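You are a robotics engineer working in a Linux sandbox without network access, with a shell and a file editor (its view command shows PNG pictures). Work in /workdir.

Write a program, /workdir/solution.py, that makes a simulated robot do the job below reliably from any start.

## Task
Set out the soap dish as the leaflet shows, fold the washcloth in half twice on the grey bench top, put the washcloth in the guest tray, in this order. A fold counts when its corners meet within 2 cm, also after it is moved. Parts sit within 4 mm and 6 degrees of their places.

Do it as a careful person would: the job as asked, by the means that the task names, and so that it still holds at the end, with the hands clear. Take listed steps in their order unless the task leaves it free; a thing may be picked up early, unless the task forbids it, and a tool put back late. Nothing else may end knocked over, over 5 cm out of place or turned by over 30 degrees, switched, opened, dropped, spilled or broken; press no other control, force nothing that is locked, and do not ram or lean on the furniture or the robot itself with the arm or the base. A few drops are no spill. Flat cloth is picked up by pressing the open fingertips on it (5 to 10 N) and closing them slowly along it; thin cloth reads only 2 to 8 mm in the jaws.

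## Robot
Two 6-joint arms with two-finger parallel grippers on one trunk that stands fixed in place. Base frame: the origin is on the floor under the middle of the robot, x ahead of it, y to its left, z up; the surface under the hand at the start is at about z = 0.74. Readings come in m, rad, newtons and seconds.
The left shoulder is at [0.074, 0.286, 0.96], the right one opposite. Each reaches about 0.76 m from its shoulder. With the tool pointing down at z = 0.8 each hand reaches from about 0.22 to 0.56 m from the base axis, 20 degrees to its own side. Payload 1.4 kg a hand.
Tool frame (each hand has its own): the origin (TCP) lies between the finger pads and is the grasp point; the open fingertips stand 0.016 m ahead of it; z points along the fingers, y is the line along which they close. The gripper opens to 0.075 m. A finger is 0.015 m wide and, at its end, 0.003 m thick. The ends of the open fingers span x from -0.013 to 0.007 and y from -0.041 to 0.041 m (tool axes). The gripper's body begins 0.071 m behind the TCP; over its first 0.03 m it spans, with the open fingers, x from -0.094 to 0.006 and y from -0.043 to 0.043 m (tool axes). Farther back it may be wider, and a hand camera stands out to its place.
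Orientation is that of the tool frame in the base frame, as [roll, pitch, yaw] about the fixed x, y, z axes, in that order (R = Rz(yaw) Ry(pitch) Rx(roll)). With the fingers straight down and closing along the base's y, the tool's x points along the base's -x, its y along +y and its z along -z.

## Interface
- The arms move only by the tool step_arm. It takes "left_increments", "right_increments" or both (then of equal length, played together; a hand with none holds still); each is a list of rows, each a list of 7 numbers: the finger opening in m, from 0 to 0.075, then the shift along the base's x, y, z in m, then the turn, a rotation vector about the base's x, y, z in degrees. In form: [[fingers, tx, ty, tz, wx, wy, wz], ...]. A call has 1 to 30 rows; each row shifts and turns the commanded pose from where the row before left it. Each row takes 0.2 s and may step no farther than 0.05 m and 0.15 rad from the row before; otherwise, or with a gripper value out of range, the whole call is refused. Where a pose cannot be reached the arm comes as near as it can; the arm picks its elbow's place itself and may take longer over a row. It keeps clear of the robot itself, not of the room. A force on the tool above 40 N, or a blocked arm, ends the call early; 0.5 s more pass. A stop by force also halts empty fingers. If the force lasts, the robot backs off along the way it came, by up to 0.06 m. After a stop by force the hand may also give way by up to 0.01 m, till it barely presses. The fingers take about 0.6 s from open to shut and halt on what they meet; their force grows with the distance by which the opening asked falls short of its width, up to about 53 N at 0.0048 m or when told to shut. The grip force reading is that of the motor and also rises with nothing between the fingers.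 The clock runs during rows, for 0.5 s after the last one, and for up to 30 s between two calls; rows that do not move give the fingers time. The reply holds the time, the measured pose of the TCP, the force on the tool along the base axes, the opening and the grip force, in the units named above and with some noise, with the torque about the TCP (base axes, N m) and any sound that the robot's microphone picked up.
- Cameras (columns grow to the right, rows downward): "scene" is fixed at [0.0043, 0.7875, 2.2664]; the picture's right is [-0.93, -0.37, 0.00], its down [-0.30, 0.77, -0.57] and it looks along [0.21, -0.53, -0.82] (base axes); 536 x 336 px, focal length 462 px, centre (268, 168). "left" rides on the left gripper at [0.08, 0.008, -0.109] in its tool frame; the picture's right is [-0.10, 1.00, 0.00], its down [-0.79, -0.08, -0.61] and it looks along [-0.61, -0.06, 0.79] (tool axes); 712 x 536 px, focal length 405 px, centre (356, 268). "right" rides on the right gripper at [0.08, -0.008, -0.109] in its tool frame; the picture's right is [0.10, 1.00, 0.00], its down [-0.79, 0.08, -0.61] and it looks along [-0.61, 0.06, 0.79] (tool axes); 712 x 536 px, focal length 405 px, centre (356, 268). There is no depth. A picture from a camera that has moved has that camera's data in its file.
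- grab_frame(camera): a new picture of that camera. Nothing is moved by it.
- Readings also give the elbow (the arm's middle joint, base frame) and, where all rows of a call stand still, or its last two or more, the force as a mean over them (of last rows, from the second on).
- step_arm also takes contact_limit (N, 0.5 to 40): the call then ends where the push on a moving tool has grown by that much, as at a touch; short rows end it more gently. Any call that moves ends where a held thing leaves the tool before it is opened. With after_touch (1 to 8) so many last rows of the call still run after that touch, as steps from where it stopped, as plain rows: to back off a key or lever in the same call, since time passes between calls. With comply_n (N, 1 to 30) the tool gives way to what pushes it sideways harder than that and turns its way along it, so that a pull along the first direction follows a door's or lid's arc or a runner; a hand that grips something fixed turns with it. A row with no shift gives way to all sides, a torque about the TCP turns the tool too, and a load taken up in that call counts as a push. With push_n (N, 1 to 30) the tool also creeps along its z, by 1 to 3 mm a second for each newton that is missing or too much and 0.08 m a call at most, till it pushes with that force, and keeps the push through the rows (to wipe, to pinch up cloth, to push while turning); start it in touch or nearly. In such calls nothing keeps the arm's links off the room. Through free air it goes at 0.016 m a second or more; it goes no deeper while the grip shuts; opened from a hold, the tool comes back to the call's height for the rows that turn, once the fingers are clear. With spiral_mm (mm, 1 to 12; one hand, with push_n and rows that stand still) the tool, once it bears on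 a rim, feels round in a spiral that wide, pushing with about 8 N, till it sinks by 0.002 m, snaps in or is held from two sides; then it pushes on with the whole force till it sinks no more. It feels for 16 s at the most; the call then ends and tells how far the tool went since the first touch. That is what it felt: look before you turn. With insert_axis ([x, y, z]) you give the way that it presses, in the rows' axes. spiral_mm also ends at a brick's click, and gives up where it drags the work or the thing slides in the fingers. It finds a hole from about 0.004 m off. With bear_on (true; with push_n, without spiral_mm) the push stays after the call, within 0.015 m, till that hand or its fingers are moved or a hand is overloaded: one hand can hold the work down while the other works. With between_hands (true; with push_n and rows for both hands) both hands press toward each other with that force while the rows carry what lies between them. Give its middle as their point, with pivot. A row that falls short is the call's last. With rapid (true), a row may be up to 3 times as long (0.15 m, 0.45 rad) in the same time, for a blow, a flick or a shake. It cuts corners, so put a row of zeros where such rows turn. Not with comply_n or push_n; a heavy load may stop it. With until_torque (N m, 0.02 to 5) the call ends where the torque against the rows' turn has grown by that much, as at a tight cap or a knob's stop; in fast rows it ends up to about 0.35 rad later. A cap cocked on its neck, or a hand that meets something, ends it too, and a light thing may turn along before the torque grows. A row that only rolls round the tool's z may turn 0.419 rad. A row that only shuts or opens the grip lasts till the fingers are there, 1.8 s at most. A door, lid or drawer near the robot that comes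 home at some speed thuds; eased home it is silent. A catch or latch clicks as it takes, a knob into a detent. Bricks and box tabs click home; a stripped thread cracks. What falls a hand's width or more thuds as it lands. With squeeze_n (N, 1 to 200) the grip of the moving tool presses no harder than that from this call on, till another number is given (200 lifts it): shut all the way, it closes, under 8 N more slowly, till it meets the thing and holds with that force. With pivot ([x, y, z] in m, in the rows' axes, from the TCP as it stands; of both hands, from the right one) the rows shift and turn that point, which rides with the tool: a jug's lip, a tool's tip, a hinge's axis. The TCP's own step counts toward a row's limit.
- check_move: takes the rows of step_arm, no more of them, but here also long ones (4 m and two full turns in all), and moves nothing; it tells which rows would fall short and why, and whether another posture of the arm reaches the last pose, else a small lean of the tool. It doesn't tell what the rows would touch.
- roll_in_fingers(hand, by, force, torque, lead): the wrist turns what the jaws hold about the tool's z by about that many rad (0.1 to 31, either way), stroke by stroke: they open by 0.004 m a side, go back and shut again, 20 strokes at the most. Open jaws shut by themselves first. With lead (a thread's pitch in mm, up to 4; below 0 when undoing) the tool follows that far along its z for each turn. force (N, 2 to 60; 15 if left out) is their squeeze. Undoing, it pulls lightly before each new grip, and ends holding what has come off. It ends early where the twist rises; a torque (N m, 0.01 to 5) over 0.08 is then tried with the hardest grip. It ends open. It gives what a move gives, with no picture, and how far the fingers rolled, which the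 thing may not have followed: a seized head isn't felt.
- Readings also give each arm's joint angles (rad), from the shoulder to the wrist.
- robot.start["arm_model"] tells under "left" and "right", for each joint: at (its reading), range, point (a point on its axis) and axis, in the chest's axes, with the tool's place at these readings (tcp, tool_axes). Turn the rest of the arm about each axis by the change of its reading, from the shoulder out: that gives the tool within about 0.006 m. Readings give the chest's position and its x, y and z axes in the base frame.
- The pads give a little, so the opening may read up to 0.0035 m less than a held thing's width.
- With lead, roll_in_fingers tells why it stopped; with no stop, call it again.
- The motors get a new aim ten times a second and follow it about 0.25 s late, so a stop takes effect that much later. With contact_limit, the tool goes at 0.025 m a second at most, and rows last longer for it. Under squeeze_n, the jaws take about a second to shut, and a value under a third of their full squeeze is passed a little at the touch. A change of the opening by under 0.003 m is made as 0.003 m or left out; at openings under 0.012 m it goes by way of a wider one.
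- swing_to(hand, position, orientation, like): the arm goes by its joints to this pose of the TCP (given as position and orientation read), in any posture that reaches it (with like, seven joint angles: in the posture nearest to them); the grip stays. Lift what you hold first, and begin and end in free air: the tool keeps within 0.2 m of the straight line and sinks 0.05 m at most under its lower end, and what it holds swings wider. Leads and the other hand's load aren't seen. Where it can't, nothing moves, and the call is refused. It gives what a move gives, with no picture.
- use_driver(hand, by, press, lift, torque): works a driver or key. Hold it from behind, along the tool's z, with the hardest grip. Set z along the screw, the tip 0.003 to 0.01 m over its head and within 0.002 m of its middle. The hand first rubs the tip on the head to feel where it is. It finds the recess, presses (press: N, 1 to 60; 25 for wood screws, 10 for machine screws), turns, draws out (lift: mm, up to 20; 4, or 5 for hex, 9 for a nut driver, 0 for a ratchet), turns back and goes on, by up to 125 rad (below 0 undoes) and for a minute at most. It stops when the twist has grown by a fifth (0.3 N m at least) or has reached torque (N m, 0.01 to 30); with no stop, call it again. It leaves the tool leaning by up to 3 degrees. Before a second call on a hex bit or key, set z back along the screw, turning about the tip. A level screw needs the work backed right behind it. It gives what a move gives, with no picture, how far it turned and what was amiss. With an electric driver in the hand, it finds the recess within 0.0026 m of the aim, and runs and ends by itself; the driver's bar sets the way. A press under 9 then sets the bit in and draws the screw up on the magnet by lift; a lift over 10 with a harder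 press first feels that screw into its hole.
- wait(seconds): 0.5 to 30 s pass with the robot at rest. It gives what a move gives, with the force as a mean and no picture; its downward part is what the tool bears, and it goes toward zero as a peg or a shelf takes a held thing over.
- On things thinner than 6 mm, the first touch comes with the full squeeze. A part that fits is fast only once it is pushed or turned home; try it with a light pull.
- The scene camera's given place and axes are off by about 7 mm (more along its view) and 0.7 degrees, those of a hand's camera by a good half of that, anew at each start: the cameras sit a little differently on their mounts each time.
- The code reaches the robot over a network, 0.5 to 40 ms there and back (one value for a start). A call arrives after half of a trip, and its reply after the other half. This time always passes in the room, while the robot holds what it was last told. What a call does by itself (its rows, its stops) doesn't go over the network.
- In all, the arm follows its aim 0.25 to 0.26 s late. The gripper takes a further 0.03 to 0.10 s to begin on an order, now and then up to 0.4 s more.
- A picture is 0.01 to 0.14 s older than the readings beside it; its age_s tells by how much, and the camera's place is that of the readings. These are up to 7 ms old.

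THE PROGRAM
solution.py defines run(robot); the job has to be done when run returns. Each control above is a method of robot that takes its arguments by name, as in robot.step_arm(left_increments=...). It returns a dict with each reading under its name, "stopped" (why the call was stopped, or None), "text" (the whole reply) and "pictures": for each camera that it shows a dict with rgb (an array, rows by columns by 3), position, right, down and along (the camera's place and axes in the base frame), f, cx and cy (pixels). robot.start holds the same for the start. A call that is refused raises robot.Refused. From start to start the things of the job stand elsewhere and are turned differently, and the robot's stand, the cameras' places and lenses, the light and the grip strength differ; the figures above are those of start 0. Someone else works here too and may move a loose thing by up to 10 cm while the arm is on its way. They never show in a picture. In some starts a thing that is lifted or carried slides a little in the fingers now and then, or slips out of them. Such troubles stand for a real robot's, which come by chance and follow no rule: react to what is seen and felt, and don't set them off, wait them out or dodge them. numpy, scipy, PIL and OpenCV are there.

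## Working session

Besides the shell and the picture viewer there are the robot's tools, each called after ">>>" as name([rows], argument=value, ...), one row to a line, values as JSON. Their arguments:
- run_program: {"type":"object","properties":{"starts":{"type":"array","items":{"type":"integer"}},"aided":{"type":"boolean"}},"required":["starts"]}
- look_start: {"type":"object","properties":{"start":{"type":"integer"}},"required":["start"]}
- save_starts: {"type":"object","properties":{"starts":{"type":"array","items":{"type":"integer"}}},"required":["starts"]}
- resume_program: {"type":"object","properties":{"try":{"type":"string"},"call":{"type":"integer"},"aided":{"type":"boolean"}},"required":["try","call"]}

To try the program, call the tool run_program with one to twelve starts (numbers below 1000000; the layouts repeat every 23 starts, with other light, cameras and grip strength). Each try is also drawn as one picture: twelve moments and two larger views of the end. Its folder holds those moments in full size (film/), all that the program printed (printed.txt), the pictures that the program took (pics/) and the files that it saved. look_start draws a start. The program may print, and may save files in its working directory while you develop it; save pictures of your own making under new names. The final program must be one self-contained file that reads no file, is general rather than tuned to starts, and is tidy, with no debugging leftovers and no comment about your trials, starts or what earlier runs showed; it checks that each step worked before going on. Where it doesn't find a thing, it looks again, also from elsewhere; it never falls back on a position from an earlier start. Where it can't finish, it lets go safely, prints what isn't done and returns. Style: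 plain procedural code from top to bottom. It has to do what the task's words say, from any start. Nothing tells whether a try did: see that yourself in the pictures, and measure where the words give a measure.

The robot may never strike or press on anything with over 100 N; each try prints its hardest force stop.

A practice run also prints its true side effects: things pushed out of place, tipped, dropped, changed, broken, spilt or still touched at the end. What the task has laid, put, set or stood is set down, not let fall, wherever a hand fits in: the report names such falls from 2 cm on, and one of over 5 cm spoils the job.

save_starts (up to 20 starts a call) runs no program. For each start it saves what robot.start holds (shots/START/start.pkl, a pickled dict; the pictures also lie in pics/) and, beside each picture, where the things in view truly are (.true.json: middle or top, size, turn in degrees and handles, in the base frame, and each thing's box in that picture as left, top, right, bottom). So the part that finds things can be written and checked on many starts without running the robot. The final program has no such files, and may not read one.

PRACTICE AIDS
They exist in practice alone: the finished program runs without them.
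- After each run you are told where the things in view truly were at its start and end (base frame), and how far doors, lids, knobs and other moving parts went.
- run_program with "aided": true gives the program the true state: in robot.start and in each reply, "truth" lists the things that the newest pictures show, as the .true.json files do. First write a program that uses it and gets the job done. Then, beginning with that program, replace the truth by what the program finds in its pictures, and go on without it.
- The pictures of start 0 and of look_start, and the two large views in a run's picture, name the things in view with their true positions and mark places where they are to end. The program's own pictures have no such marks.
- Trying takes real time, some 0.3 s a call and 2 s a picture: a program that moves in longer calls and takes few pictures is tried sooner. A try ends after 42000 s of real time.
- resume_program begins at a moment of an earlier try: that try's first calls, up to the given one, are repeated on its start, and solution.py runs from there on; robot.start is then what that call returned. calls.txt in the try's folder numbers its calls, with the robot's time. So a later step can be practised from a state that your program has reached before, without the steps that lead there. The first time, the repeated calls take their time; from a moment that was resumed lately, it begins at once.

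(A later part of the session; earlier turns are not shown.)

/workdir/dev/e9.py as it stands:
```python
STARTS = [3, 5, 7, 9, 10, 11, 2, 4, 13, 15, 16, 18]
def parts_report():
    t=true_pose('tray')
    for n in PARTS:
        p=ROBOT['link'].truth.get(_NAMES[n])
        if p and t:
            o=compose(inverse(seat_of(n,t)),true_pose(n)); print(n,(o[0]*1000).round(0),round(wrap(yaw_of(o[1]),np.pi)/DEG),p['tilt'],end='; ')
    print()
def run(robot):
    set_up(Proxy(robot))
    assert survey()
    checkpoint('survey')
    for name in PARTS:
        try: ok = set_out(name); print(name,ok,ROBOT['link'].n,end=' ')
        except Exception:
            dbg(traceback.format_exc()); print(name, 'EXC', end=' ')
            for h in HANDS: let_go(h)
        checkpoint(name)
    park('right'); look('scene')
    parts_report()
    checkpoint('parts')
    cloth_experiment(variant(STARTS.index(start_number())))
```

```bash
cd /workdir && ls src dev && wc -l src/*.py dev/x9.py dev/e9.py dev/hooks.py && cat src/50_cloth.py
```

```text
dev:
__pycache__
build.py
c1.py
c2.py
c3.py
c4.py
c5.py
c6.py
c7.py
cal1.py
cal2.py
cal3.py
cal4.py
cal5.py
cl.py
ctl.py
e1.py
e2.py
e3.py
e4.py
e5.py
e6.py
e7.py
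e8.py
e9.py
ed.py
exp_head.py
fake.py
fing.py
hooks.py
hv.py
kin.py
lib.py
mont.py
pick.py
pl.sh
t1.py
t10.py
t11.py
t12.py
t13.py
t14.py
t15.py
t16.py
t17.py
t18.py
t19.py
t2.py
t20.py
t21.py
t22.py
t23.py
t3.py
t4.py
t5.py
t6.py
t7.py
t8.py
t9.py
vis.py
x7.py
x9.py

src:
10_arm.py
20_see.py
30_survey.py
40_parts.py
50_cloth.py
   402 src/10_arm.py
   469 src/20_see.py
   175 src/30_survey.py
   453 src/40_parts.py
   409 src/50_cloth.py
    67 dev/x9.py
    22 dev/e9.py
    91 dev/hooks.py
  2088 total


# ------------------------------------------------------------------ seeing the cloth

SIDE = 0.272    # of the cloth when it lies flat
FINE = 0.001    # cell of its outline


def cloth_outline(views, middle, level=0.002, span=0.3):
    """The outline of the green patch near middle that all the views agree on: points 1 mm apart,
    anticlockwise, and for each whether it is the cloth's own edge and not that of a view."""
    grid = grid_over(middle[:2] - span, middle[:2] + span, FINE)
    green, seen = np.ones(grid.shape[:2], bool), np.zeros(grid.shape[:2], bool)
    for view in views:
        view = view | {"blind": ndimage.maximum_filter(view["blind"], 15)}
        tone, shown = from_above(view, cv2.blur(shade(view, GREEN), (3, 3)), BENCH_Z + level, grid)
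        green &= (tone > 0.27) | (shown == 0)
        seen |= shown > 0
    mask = cv2.morphologyEx((green & seen).astype(np.uint8), cv2.MORPH_CLOSE, np.ones((3, 3)))
    _, labels, stats, centres = cv2.connectedComponentsWithStats(cv2.morphologyEx(mask, cv2.MORPH_OPEN, np.ones((3, 3))))
    pieces = (stats[:, cv2.CC_STAT_AREA] > 800) & (np.linalg.norm(centres * FINE - span, axis=1) < 0.2)
    mask = (pieces[labels] & (labels > 0)).astype(np.uint8)
    if not mask.any():
        return None
    mask |= cv2.fillConvexPoly(0 * mask, cv2.convexHull(cv2.findNonZero(mask)), 1) & ~seen
    contour = max(cv2.findContours(mask, cv2.RETR_EXTERNAL, cv2.CHAIN_APPROX_NONE)[0], key=cv2.contourArea)
    if cv2.contourArea(contour) * FINE ** 2 < 0.004:
        return None
    columns, rows = contour[::-1 if cv2.contourArea(contour, True) > 0 else 1, 0].T
    points = ndimage.gaussian_filter1d(grid[rows, columns], 1.0, axis=0, mode="wrap")
    along = np.cumsum(np.linalg.norm(points - np.roll(points, 1, 0), axis=1))
    even = np.searchsorted(along, np.arange(0, along[-1], FINE))
    sure = ndimage.minimum_filter(seen, 7, mode="constant")[rows, columns]
    return {"points": points[even], "sure": sure[even], "middle": np.r_[(points.min(0) + points.max(0)) / 2, BENCH_Z]}


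def sharp_corners(outline):
    """The outline's sharp corners: place, heading into the cloth, and how unlike a square's corner each is."""
    points = outline["points"] @ [1, 1j]
    legs = {count: (np.roll(points, -count) - points, np.roll(points, count) - points) for count in (12, 32)}
    near, far = (np.angle(behind / (ahead + 1e-9)) % (2 * np.pi) for ahead, behind in legs.values())
    sharp = (near + far == ndimage.minimum_filter1d(near + far, 41, mode="wrap")) & (np.maximum(near, far) < 135 * DEG)
    sharp &= ndimage.minimum_filter1d(outline["sure"], 25, mode="wrap") & (bench_margin(outline["points"]) > -0.005)
    return [{"place": np.r_[outline["points"][i], BENCH_Z], "inwards": np.angle(legs[32][0][i]) + far[i] / 2,
             "cost": (max(near[i] - 95 * DEG, 0) / (15 * DEG)) ** 2 + ((far[i] - 90 * DEG) / (25 * DEG)) ** 2}
            for i in np.flatnonzero(sharp)]


def box_of(outline, yaw=0.0):
    """The four straight sides that follow an outline, as a box whose x axis is near yaw: its pose, size and
    corners (near right, far right, far left, near left), and how far the outline strays from it."""
    points = outline["points"]
    angle = cv2.minAreaRect((points * 1000).astype(np.float32))[2] * DEG
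    axes = yaw_matrix(yaw + wrap(angle - yaw, np.pi / 2))[:2, :2]
    local = points @ axes
    low, high = local.min(0), local.max(0)
    lines = {}
    for axis in (0, 1):
        inner = outline["sure"] & (abs(local[:, 1 - axis] - (low + high)[1 - axis] / 2) < 0.42 * (high - low)[1 - axis])
        for end, edge in ((-1, low[axis]), (1, high[axis])):
            side = local[inner & (abs(local[:, axis] - edge) < 0.25 * (high - low)[axis])]
            lines[axis, end] = np.polyfit(side[:, 1 - axis], side[:, axis], 1) if len(side) > 30 else (0.0, edge)
    corners = []
    for sx, sy in ((-1, -1), (1, -1), (1, 1), (-1, 1)):
        (a, b), (c, d) = lines[0, sx], lines[1, sy]
        corners.append(axes @ np.linalg.solve([[1, -a], [-c, 1]], [b, d]))
    corners = np.c_[corners, np.full(4, BENCH_Z)]
    along, across = np.array([[-1, 1, 1, -1], [-1, -1, 1, 1]]) @ corners / 2
    both = unit(along) + unit(np.cross(across, UP))
    strays = [abs(cv2.pointPolygonTest(corners[:, :2].astype(np.float32), point, True))
              for point in points[outline["sure"]].tolist()]
    return {"pose": (corners.mean(0), yaw_matrix(np.arctan2(both[1], both[0]))), "corners": corners,
            "size": np.linalg.norm([along, across], axis=1), "stray": max(strays, default=1.0),
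            "gaps": np.linalg.norm(points - corners[:, None, :2], axis=2).min(1)}


def look_at_cloth(middle, distance=0.42, level=0.002, above=5 * DEG):
    """The cloth's outline in pictures from both hands, with the fingers shut and out of the way."""
    for _ in range(3):
        views = []
        for hand in HANDS:
            ARM[hand]["grip"] = 0.0
            views.append(go_look(hand, np.r_[middle[:2], BENCH_Z], distance, lean=-25 * DEG, above=above))
        outline = cloth_outline([view for view in views if view], middle, level)
        if not outline or np.linalg.norm((outline["middle"] - middle)[:2]) < 0.06:
            break
        middle = outline["middle"]
    return outline


def find_cloth():
    """Looks for the cloth where the fixed camera shows it, and then all over the bench."""
    for hand in HANDS:
        park(hand)
    middle = work_place(SIDE / 2)
    rough = cloth_outline([look("scene")], middle, span=0.36)
    for place in ([rough["middle"]] if rough else []) + [middle, middle - 0.15 * Y, middle + 0.15 * Y]:
        outline = look_at_cloth(place)
        if outline:
            return outline
    return None


def work_place(half_width):
    """The middle of the free part of the bench that both hands reach, for a cloth of this half width."""
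    position, axes = THINGS["tray"]
    tray_edge = position[1] + abs(axes[1, :2]) @ SHAPES["tray"]["size"][:2] / 2
    y = min(max(0.02, tray_edge + half_width + 0.04), BENCH["left"] - half_width - 0.03)
    return np.array([max(BENCH["front"] + 0.17, 0.39), y, BENCH_Z])


# ------------------------------------------------------------------ handling the cloth

TRY = {}


def pinch_pose(hand, point, yaw, least=10 * DEG):
    """The fingertips' pose for a pinch at this point, leaning as little as the reach allows; or None."""
    for lean in np.arange(least, 33 * DEG, 2 * DEG):
        pose = point, tool_axes(yaw, lean)
        if in_reach(hand, [pose, raised(pose, 0.06)], 0.06):
            return pose
    return None


def glide(stops, step=0.02, **options):
    """Takes the fingertips through these poses without a halt, tipping the tools where the reach needs it."""
    last, paths = {hand: hand_pose(hand) for hand in stops[0]}, {hand: [] for hand in stops[0]}
    for stop in stops:
        count = 1 + int(max(apart(last[hand], pose, 0.18) for hand, pose in stop.items()) / step)
        for hand, pose in stop.items():
            paths[hand] += [lifted_joints(hand, between(last[hand], pose, (i + 1) / count)) for i in range(count)]
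        last = stop
    return follow(paths, **options)


def shifted(poses, shift):
    return {hand: (pose[0] + shift, pose[1]) for hand, pose in poses.items()}


def tipped(pose, way, tilt):
    """The pose with the fingers tipped so that they point along way."""
    return pose[0], turn(np.cross(way, UP) * tilt) @ pose[1]


def holds_cloth(hands):
    return all(ARM[hand]["width"] > 0.001 for hand in hands)


def hover_over(hand, pose, opening, level=0.002, height=0.06):
    """Goes over a place where the cloth is to be pinched, and gives its outline as seen from there."""
    ARM[hand]["grip"] = opening
    travel(hand, raised(pose, height), 0.84)
    return cloth_outline([still_look(hand)], pose[0], level)


def poise(poses):
    """Brings the fingertips to these poses with care that both stand equally high."""
    move(poses, 0.012)
    for slack in (0.0015, 0.0015, 0.0018, 0.0022, 0.003):
        off = {hand: joints_for(hand, [pose])[0] for hand, pose in poses.items() if apart(hand_pose(hand), pose, 0.12) > slack}
        if off:
            follow(off)


def shut_slowly(hands):
    widths = {hand: min(ARM[hand]["width"], ARM[hand]["grip"]) for hand in hands}
    steps = np.arange(1, 3 + max(max(widths.values()) - 0.012, 0) // 0.004) * 0.004
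    return send({hand: still_rows(list(np.where(width - steps > 0.0119, width - steps, 0.0)) + [0.0, 0.0])
                 for hand, width in widths.items()}, squeeze_n=200)


def pinch(poses, thickness=0.003, force=7):
    """Presses the open fingertips on the cloth and closes them slowly along it."""
    poise(shifted(poses, (thickness + 0.007) * UP))
    dbg("over", pinch_log(poses))
    move(shifted(poses, (thickness - 0.002) * UP), 0.005, touching=True)
    for _ in range(3):
        press(poses, force)
        dbg("pressed", pinch_log(poses))
        if shut_slowly(poses):
            break
    dbg("closed", pinch_log(poses))
    for hand in poses:
        ARM[hand]["grip"] = 0.0
    return holds_cloth(poses)


def release(hands, opening=0.03):
    """Opens the fingers on cloth that lies on something, and draws them back clear of it."""
    for hand in hands:
        ARM[hand]["grip"] = opening
    for _ in range(2):
        if send({hand: still_rows([opening] * 3) for hand in hands}):
            break
    poses = {hand: hand_pose(hand) for hand in hands}
    glide([{hand: (pose[0] + 0.06 * UP - 0.07 * pose[1][:, 2] * [1, 1, 0], pose[1]) for hand, pose in poses.items()}], 0.014)


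def drape(ends, way, path):
    """Lays down cloth that hangs from the hands, so that it trails behind them. They go along way to the
    poses ends; path tells how far before and how high over these they pass."""
    stops = [shifted(ends, height * UP - before * way) for before, height in path]
    glide(stops[:1], rest=3)
    dbg("hanging", cloth_log("hanging"), [ps(hand_pose(hand)) for hand in ends])
    glide(stops[1:], 0.015)
    dbg("draped", pinch_log(stops[-1]), cloth_log("draped"))
    held = holds_cloth(ends)
    release(ends)
    return held


def path_onto_bench(length, thickness):
    """A path for drape that drags the lower edge a good way, so that no corner stays tucked under."""
    return [(length + 0.085, length + 0.022), (length + 0.06, length - 0.008), (length, length - 0.032),
            (0.04, 0.04), (0.0, 0.008 + thickness)]


# ------------------------------------------------------------------ spreading the cloth

def corner_grip(hand, corner, way):
    """How to pinch a corner so that it lies untwisted once the hands have drawn the cloth along way:
    the cost, the pose of the pinch and the hand's last heading; None if out of reach."""
    last = np.angle(-way[0] + (-1j if hand == "left" else 1j))
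    for cost, twist in enumerate((TRY[hand] + np.array([0, 20, -20, 45, -45, 70, -70, 90, -90])) * DEG):
        inset = 0.022 + 0.003 * abs(np.sin(2 * twist)) - 0.003 * np.sin(twist) ** 2
        point = corner["place"] + inset * heading(corner["inwards"] - 10 * DEG * np.sin(2 * twist))
        pose = pinch_pose(hand, point, corner["inwards"] + twist, 10 * DEG if point[0] > 0.27 else 4 * DEG)
        if pose and abs(wrap(last + twist)) < 100 * DEG:
            return corner["cost"] + 0.3 * cost, pose, wrap(last + twist)
    return None


def choose_corners(outline, tried):
    """The two corners of the outline that most likely are the ends of one of the cloth's edges."""
    corners, plans = sharp_corners(outline), []
    for left in corners:
        for right in corners:
            edge = left["place"] - right["place"]
            if not 0.16 < np.linalg.norm(edge) < SIDE + 0.02 or unit(edge)[1] < 0.4:
                continue
            way = X * np.sign(np.cross(edge, outline["points"].mean(0) @ np.eye(2, 3) - right["place"])[2])
            grips = corner_grip("left", left, way), corner_grip("right", right, way)
            repeats = sum(np.linalg.norm([left["place"] - a, right["place"] - b]) < 0.03 for a, b in tried)
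            if all(grips):
                cost = grips[0][0] + grips[1][0] - np.linalg.norm(edge) / 0.02 - 6 * unit(edge)[1] + repeats
                plans.append((cost, {"left": left, "right": right}, way))
    dbg("corners", [(c["place"][:2].round(3).tolist(), round(c["inwards"] / DEG), round(float(c["cost"]), 1)) for c in corners])
    dbg("pairs", [(round(float(p[0]), 1), p[1]["left"]["place"][:2].round(3).tolist(), p[1]["right"]["place"][:2].round(3).tolist(), p[2][0]) for p in plans])
    return min(plans, key=lambda plan: plan[0])[1:] if plans else None


def grip_from_close(hand, corner, way):
    """Goes over a corner and chooses the pinch anew from what shows there."""
    outline = hover_over(hand, corner_grip(hand, corner, way)[1], 0.03)
    near = [c for c in (sharp_corners(outline) if outline else []) if np.linalg.norm(c["place"] - corner["place"]) < 0.025]
    dbg("corner", hand, corner, near)
    return near and corner_grip(hand, min(near, key=lambda c: c["cost"]), way)


def spread(corners, way):
    """Lifts the cloth by two corners, stretches their edge and draws it down flat onto the bench."""
    yaws, missing = {}, HANDS
    park("right")
    for _ in range(3):
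        grips = {hand: grip_from_close(hand, corners[hand], way) for hand in missing}
        if not all(grips.values()):
            break
        yaws |= {hand: grip[2] for hand, grip in grips.items()}
        poses = {hand: grip[1] for hand, grip in grips.items()}
        pinch(poses)
        glide([shifted(poses, 0.025 * UP)], 0.01)
        missing = [hand for hand in HANDS if not holds_cloth([hand])]
        if not missing:
            break
    if missing:
        return release(HANDS)
    middle = work_place(SIDE / 2)

    def stretched(x, z, half, share):
        return {hand: (np.array([x, middle[1] + side * half, z]), tool_axes(share * yaws[hand], 10 * DEG))
                for hand, side in zip(HANDS, (1, -1))}

    glide([{hand: raised(hand_pose(hand), 0.08) for hand in HANDS}, stretched(0.37, 1.04, 0.11, 0.4)])
    glide([stretched(0.37, 1.04, 0.12, 0.8)], 0.012)
    dbg("stretched", hand_pose("left")[0] - hand_pose("right")[0])
    drape(stretched(middle[0] + 0.12 * way[0], BENCH_Z, 0.12, 0.8), way,
          [(0.27, 0.29), (0.245, 0.235), (0.115, 0.085), (0.0, 0.012)])


# ------------------------------------------------------------------ folding the cloth

def box_near(outline, box):
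    """The box as a closer look shows it, if it still lies there."""
    seen = outline and box_of(outline, yaw_of(box["pose"][1]))
    dbg("box near", bx(seen))
    return seen if seen and np.linalg.norm(seen["pose"][0] - box["pose"][0]) < 0.03 else None


def box_from(hand, box, level):
    """The box as one hand sees it in a close picture that shows all of it."""
    middle, ARM[hand]["grip"] = box["pose"][0], 0.0
    swing = yaw_of(box["pose"][1]) - bearing(hand, middle)
    view = go_look(hand, middle, 0.14 + 0.6 * box["size"].max(), swing, -12 * DEG, above=16 * DEG)
    return view and box_near(cloth_outline([view], middle, level), box)


def side_grip(hand, box):
    """The pose for a pinch at the middle of the box's left or right side."""
    side = 1 if hand == "left" else -1
    axes = box["pose"][1]
    point = box["corners"][[2, 3] if hand == "left" else [0, 1]].mean(0) + axes @ [TRY["offset1"], -side * 0.02, 0]
    return pinch_pose(hand, point, yaw_of(axes) - side * np.pi / 2, 12 * DEG)


def pinch_sides(box, opening):
    poses = {}
    for hand in HANDS:
        pose = side_grip(hand, box)
        seen = pose and box_near(hover_over(hand, pose, opening), box)
        poses[hand] = seen and side_grip(hand, seen)
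        if not poses[hand]:
            return None
    dbg("fold 1 at", [ps(p) for p in poses.values()])
    if pinch(poses):
        dbg("pinched", cloth_log("pinched"), look("left") and look("right") and "")
        return poses
    return release(HANDS)


def fold_first(box):
    """Pinches the flat cloth at the middle of both sides, lifts it till the halves hang together, and lays it down."""
    poses = pinch_sides(box, TRY["opening1"])
    if not poses:
        return False
    length = SIDE / 2 - TRY["opening1"] / 2 + 0.003
    glide([shifted(poses, (length + 0.025) * UP)])
    half = np.linalg.norm(poses["left"][0] - poses["right"][0]) / 2 + 0.001
    middle = work_place(SIDE / 2) - 0.055 * X
    ends = {hand: tipped((middle + side * half * Y, tool_axes(-side * np.pi / 2, 12 * DEG)), X, TRY["tilt1"] * DEG)
            for hand, side in zip(HANDS, (1, -1))}
    return drape(ends, -X, path_onto_bench(length, 0.006))


def fold_second(box):
    """Pinches the strip at its middle, lifts it till the halves hang together, and lays it down."""
    end = work_place(SIDE / 4) - 0.055 * X
    hand = nearest_hand(box["pose"][0] + 0.02 * Y)
    seen = box_from(hand, box, 0.006)
    if not seen:
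        return False
    middle, axes = seen["pose"]
    side = 1 if hand == "left" else -1
    pose = pinch_pose(hand, middle + axes @ [-0.002, -side * TRY["offset2"], 0], yaw_of(axes))
    if not pose:
        return False
    box_near(hover_over(hand, pose, TRY["opening2"], 0.006), box)
    dbg("fold 2 at", hand, ps(pose))
    if not pinch({hand: pose}, 0.006):
        release([hand])
        return False
    dbg("pinched", cloth_log("pinched"), look(hand) and "")
    length = SIDE / 2 - TRY["opening2"] / 2 + 0.003
    glide([{hand: raised(pose, length + 0.03)}])
    last = tipped((end, yaw_matrix(-side * np.pi / 2) @ axes.T @ pose[1]), X, TRY["tilt2"] * DEG)
    return drape({hand: last}, -X, path_onto_bench(length, 0.011))


# ------------------------------------------------------------------ carrying the cloth

def take_folded(box):
    """Pinches the folded cloth at the middle of its near side, where the second fold is."""
    seen = box_from("right", box, 0.010)
    if not seen:
        return False
    inwards, (tilt, inset, opening) = seen["pose"][1][:, 0], TRY["take"]
    point = seen["corners"][[0, 3]].mean(0) + inset * inwards + opening / 2 * np.sin(tilt * DEG) * UP
    pose = tipped((point, tool_axes(yaw_of(seen["pose"][1]) + np.pi / 2, 10 * DEG)), inwards, tilt * DEG)
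    ARM["right"]["grip"] = opening
    travel("right", (point - 0.05 * pose[1][:, 2] + 0.02 * UP, pose[1]), 0.84)
    dbg("carry at", ps(pose), still_look("right") and "")
    if not pinch({"right": pose}, 0.010 if tilt < 20 else 0.002, 7 if tilt < 20 else 1.5):
        release(["right"])
        return False
    dbg("pinched", cloth_log("pinched"), look("right") and "")
    glide([{"right": (point + 0.03 * inwards + 0.08 * UP, pose[1])},
           {"right": (point + 0.06 * inwards + 0.15 * UP, tool_axes(np.pi / 2, 10 * DEG))}])
    return holds_cloth(["right"])


def well_ends(tray):
    """Where the hand ends when it draws the cloth across the tray's compartment, and which way it goes."""
    well = compose(tray, flat_pose(0, WELL_Y, TRAY_FLOOR, 0))
    easiest = bearing("right", well[0]) + 22 * DEG
    yaw = easiest + wrap(yaw_of(well[1]) + np.pi / 2 - easiest, np.pi)
    way = heading(yaw + np.pi / 2)
    return {"right": tipped((well[0] + 0.052 * way, tool_axes(yaw, 10 * DEG)), -way, TRY["tilt3"] * DEG)}, way


def lay_in_tray(length=0.12):
    """Draws the hanging cloth over the tray's wall, which bends its lower edge back, and down into the compartment."""
    ends, way = well_ends(THINGS["tray"])
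    glide([shifted(ends, (length + 0.07) * UP - 0.07 * way)], 0.025)
    found = measure(still_look("right"), "tray", THINGS["tray"], 0.12)
    if found:
        note_tray(found["pose"])
        ends, way = well_ends(found["pose"])
    glide([shifted(ends, (length + 0.05) * UP - 0.17 * way)])
    return drape(ends, way, [(0.172, length + 0.004), (0.115, length - 0.01), (0.065, 0.07), (0.03, 0.04), (0.0, 0.018)])
```

```bash
cd /workdir && cat dev/x9.py dev/e9.py dev/hooks.py
```

```text
def seen_box(tag, middle, distance=0.42, level=0.002):
    o = look_at_cloth(middle, distance, level); b = o and box_of(o)
    dbg('BOX', tag, bx(b)); cloth_log(tag)
    return o, b
def true_gap(pairs):
    c = true_cloth(); return max(np.linalg.norm(c[i] - c[j]) for i, j in pairs)
ALL = [(i, j) for i in range(4) for j in range(i)]
def true_flat():
    c = true_cloth(); return min(np.linalg.norm(c[i] - c[i - 1]) for i in range(4)) > 0.262 and min(np.linalg.norm(c[i] - c[i - 2]) for i in range(2)) > 0.368
def unpinch(opening):
    for _ in range(2):
        if send({h: still_rows(list(np.arange(0.012, opening + 0.001, 0.006))) for h in HANDS}): break
    for h in HANDS: ARM[h]['grip'] = opening
    glide([{h: raised(hand_pose(h), 0.05) for h in HANDS}], 0.012); cloth_log('unpinched')
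def corner_pictures(box):
    for hand, i in (('left', 2), ('right', 1)):
        ARM[hand]['grip'] = 0.0
        go_look(hand, box['corners'][i], 0.18, 0.0, -10 * DEG, above=16 * DEG, floor=0.81)
def cloth_experiment(v):
    TRY.update(v); print('variant', list(v.values()), end=': ')
    outline = find_cloth(); cloth_log('heap'); tried = []
    for attempt in range(3):
        for above in (14, -5, 0):
            choice = outline and choose_corners(outline, tried)
            if choice: break
            outline = look_at_cloth(outline['middle'] if outline else work_place(SIDE / 2), 0.46, above=above * DEG)
        if not choice: return print('no corners')
        tried.append((choice[0]['left']['place'], choice[0]['right']['place']))
        spread(*choice)
        outline, box = seen_box('flat', work_place(SIDE / 2))
        op = ROBOT['link'].truth['washcloth']['lies_open']; print('open', op, true_flat(), end=' ')
        if true_flat(): break
    else:
        if op < 0.9: return print()
    checkpoint('flat')
    if v['pre'] and pinch_sides(box, v['pre']): unpinch(v['pre'])
    for _ in range(2):
        if fold_first(box): break
        outline, box = seen_box('flat again', box['pose'][0])
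    outline, box = seen_box('half', work_place(SIDE / 2), 0.36, 0.006)
    g = min(true_gap([(0, 3), (1, 2)]), true_gap([(0, 1), (2, 3)])); print('half', round(g * 1000), end=' ')
    checkpoint('half')
    if g > 0.07: return print()
    for _ in range(2):
        if fold_second(box): break
        outline, box = seen_box('half again', box['pose'][0], 0.36, 0.006)
    outline, box = seen_box('quarter', work_place(SIDE / 4), 0.3, 0.01)
    print('quarter', round(true_gap(ALL) * 1000), end=' ')
    corner_pictures(box)
    checkpoint('quarter')
    if true_gap(ALL) > 0.08: return print()
    if take_folded(box):
        drape({'right': tipped((work_place(SIDE / 4) - 0.055 * X, tool_axes(np.pi / 2, 10 * DEG)), X, v['tilt3'] * DEG)}, -X, path_onto_bench(0.12, 0.011))
    outline, box = seen_box('moved', work_place(SIDE / 4), 0.3, 0.01)
    print('moved', round(true_gap(ALL) * 1000), end=' ')
    TRY['take'] = v['take2']
    if take_folded(box): lay_in_tray()
    well = compose(THINGS['tray'], flat_pose(0, WELL_Y, 0, 0))
    ARM['right']['grip'] = 0.0; w = go_look('right', well[0], 0.3, lean=-20 * DEG, above=15 * DEG)
    o = w and cloth_outline([w], well[0], 0.015, 0.14); dbg('BOX tray', ps(well), bx(o and box_of(o, yaw_of(well[1]))))
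    park('right'); cloth_log('tray'); print('tray', round(true_gap(ALL) * 1000))
KEYS = 'left right pre opening1 offset1 tilt1 opening2 offset2 tilt2 take take2 tilt3'.split()
TA, TB, TC, TD = (45, 0.014, 0.05), (45, 0.022, 0.05), (0, 0.012, 0.04), (28, 0.016, 0.05)
ROWS = [(45, -45, 0, 0.045, 0.001, 30, 0.07, 0.002, 30, TA, TC, 0), (90, 0, 0.045, 0.045, 0.001, 30, 0.05, 0.002, 30, TB, TA, 20),
        (45, 0, 0, 0.07, 0.001, 30, 0.07, 0.004, 0, TD, TB, 0), (45, -45, 0.07, 0.07, 0.002, 0, 0.05, 0.004, 0, TA, TD, 20),
        (90, -45, 0.03, 0.06, 0.001, 30, 0.06, 0.002, 30, TB, TC, 0), (45, 0, 0.06, 0.03, 0.002, 0, 0.04, 0.002, 30, TC, TA, 20)]
def variant(i): return dict(zip(KEYS, ROWS[i % len(ROWS)]))
STARTS = [3, 5, 7, 9, 10, 11, 2, 4, 13, 15, 16, 18]
def parts_report():
    t=true_pose('tray')
    for n in PARTS:
        p=ROBOT['link'].truth.get(_NAMES[n])
        if p and t:
            o=compose(inverse(seat_of(n,t)),true_pose(n)); print(n,(o[0]*1000).round(0),round(wrap(yaw_of(o[1]),np.pi)/DEG),p['tilt'],end='; ')
    print()
def run(robot):
    set_up(Proxy(robot))
    assert survey()
    checkpoint('survey')
    for name in PARTS:
        try: ok = set_out(name); print(name,ok,ROBOT['link'].n,end=' ')
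        except Exception:
            dbg(traceback.format_exc()); print(name, 'EXC', end=' ')
            for h in HANDS: let_go(h)
        checkpoint(name)
    park('right'); look('scene')
    parts_report()
    checkpoint('parts')
    cloth_experiment(variant(STARTS.index(start_number())))
# ---------------- dev hooks (never in the final file)
import pickle, os, time, json, traceback
np.set_printoptions(precision=4, suppress=True, linewidth=220)
_LOG = open('dbg.txt', 'w')
_FLOG = open('force.txt', 'w')
_T0 = time.process_time()
def dbg(*a):
    n = ROBOT['link'].n if ROBOT else 0
    print(f'[{n}]', *[(f'{x:.4f}' if isinstance(x, (float, np.floating)) else x) for x in a], file=_LOG, flush=True)
def ps(p): return f'({p[0][0]:.4f} {p[0][1]:.4f} {p[0][2]:.4f} | {yaw_of(p[1])/DEG:.1f})'
class Proxy:
    def __init__(s, robot, n=0):
        s.r = robot; s.start = robot.start; s.Refused = robot.Refused; s.n = n; s.truth = {}; s.note(robot.start)
    def note(s, r):
        for t in r.get('truth') or []:
            s.truth[t['name'] + ('' if 'centre' in t else ' top')] = t
    def __getattr__(s, name):
        f = getattr(s.r, name)
        def g(**k):
            r = f(**k); s.n += 1; s.note(r)
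            if name != 'grab_frame' and 'left_contact_force' in r:
                print(s.n, round(r['time_s'], 1), *[(h[0], np.round(r[h + '_contact_force']).tolist(), np.round(np.array(r[h + '_joint angles'])[JOINTS], 2).tolist(), r[h + '_grip_width']) for h in HANDS if h + '_increments' in k], file=_FLOG, flush=True)
            if r.get('stopped') or 'out of reach' in r.get('text', ''):
                dbg('STOP', r.get('stopped'), [l[:300] for l in r['text'].split('\n') if not l.startswith(('left_', 'right_', 'chest', 'time_s', 'stopped'))])
            for line in r.get('text', '').split('\n'):
                if 'heard' in line.lower() or 'sound' in line.lower() or 'thud' in line.lower(): dbg('SOUND', line[:200])
            return r
        return g
_NAMES = {'tray': 'guest tray', 'dish': 'soap dish', 'rest': 'slatted soap rest', 'soap': 'soap bar'}
def true_pose(n):
    t = ROBOT['link'].truth.get(_NAMES[n])
    return t and flat_pose(*t['centre'][:2], t['foot_top_z'][0], t['yaw'] * DEG)
def true_lie(n):
    p, t = true_pose(n), true_pose('tray')
    if not p or not t: return ''
    tr = ROBOT['link'].truth[_NAMES[n]]; o = compose(inverse(seat_of(n, t)), p)
    return f"TRUE {(o[0] * 1000).round(1)} yaw {wrap(yaw_of(o[1]), np.pi) / DEG:.1f} tilt {tr['tilt']}"
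def true_cloth():
    t = ROBOT['link'].truth.get('washcloth')
    return t and np.array(t['own_corners'])
_VIEWS = []
_look = look
def look(camera):
    v = _look(camera); L = ROBOT['link']
    _VIEWS.append({'n': L.n, 'camera': camera, 'q': v.get('q'), 'width': v.get('width'), 'f': v['f'], 'centre': v['centre'], 'pose': v['pose'],
                   'truth': dict(L.truth), 'error': {h: ARM[h]['error'] for h in HANDS}, 'mount': {h: ARM[h]['camera'] for h in HANDS},
                   'qs': {h: ARM[h]['q'] for h in HANDS}, 'widths': {h: ARM[h]['width'] for h in HANDS},
                   'things': dict(THINGS), 'bench': dict(BENCH)})
    v['n'] = L.n
    pickle.dump((ARM, _VIEWS), open('views.pkl', 'wb'))
    return v
def checkpoint(name):
    L = ROBOT['link']
    set_grip('left', ARM['left']['grip'], 1)
    pickle.dump((ARM, THINGS, MARKS, SIGHTS, BENCH, L.n, L.truth), open(f'state_{name}.pkl', 'wb'))
    dbg('CHECKPOINT', name, 'call', L.n, 'cpu', time.process_time() - _T0)
def restore(robot, path):
    a, t, m, s, b, n, truth = pickle.load(open(path, 'rb'))
    ARM.update(a); THINGS.update(t); MARKS.update(m); SIGHTS.extend(s); BENCH.update(b)
    ROBOT['link'] = Proxy(robot, n); ROBOT['link'].truth = truth | ROBOT['link'].truth
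    for h in HANDS: ARM[h]['range'][2, 0] = 0.55; ARM[h].setdefault('bias', np.zeros(6))
    take_reading(robot.start)
def resume_state(robot, pattern):
    import glob
    best = None
    for path in glob.glob('/workdir/runs/' + pattern):
        a = pickle.load(open(path, 'rb'))[0]; ARM.update(a)
        d = sum(np.linalg.norm(chain(h, a[h]['q'])[0][0] - np.array(robot.start[h + '_position'])) for h in HANDS)
        if best is None or d < best[0]: best = d, path
    restore(robot, best[1]); dbg('restored', best)
    return int(best[1].split('_start')[1].split('/')[0])
def start_number(): return int(os.getcwd().split('_start')[-1])
def cloth_log(tag, cam='scene'):
    t = ROBOT['link'].truth.get('washcloth')
    if not t: return ''
    look(cam); t = ROBOT['link'].truth.get('washcloth')
    c = np.array(t['own_corners']); c[:, 2] -= BENCH_Z
    d = lambda i, j: int(round(np.linalg.norm(c[i] - c[j]) * 1000))
    dbg('CLOTH', tag, (c * 1000).round().astype(int).tolist(), 'd03', d(0, 3), 'd12', d(1, 2), 'd01', d(0, 1), 'd23', d(2, 3), 'd02', d(0, 2), 'd13', d(1, 3), 'open', t['lies_open'], 'top', round(t['top_z'] - BENCH_Z, 3),
        'w', [ARM[h]['width'] for h in HANDS], 't', ROBOT['reply']['time_s'])
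    return ''
def pinch_log(poses):
    out = ''
    for h, p in poses.items():
        n = hand_pose(h); d = n[0] - p[0]; close = unit(p[1][:, 1] * [1, 1, 0])
        out += f"{h[0]}: along {d @ close * 1000:.1f} across {d @ np.cross(close, UP) * 1000:.1f} z {d[2] * 1000:.1f} tilt {(np.arcsin(n[1][2, 1]) - np.arcsin(p[1][2, 1])) / DEG:.2f} yaw {turn_of(n[1] @ p[1].T)[2] / DEG:.1f} w {ARM[h]['width'] * 1000:.1f} | "
    return out
def bx(b): return b and f"{ps(b['pose'])} size {(b['size']*1000).round()} stray {b['stray']*1000:.0f} gaps {(b['gaps']*1000).round()} corners {(b['corners'][:, :2]*1000).round().astype(int).tolist()}"
_run = globals().get('run')
def run(robot):
    _run(Proxy(robot))
```

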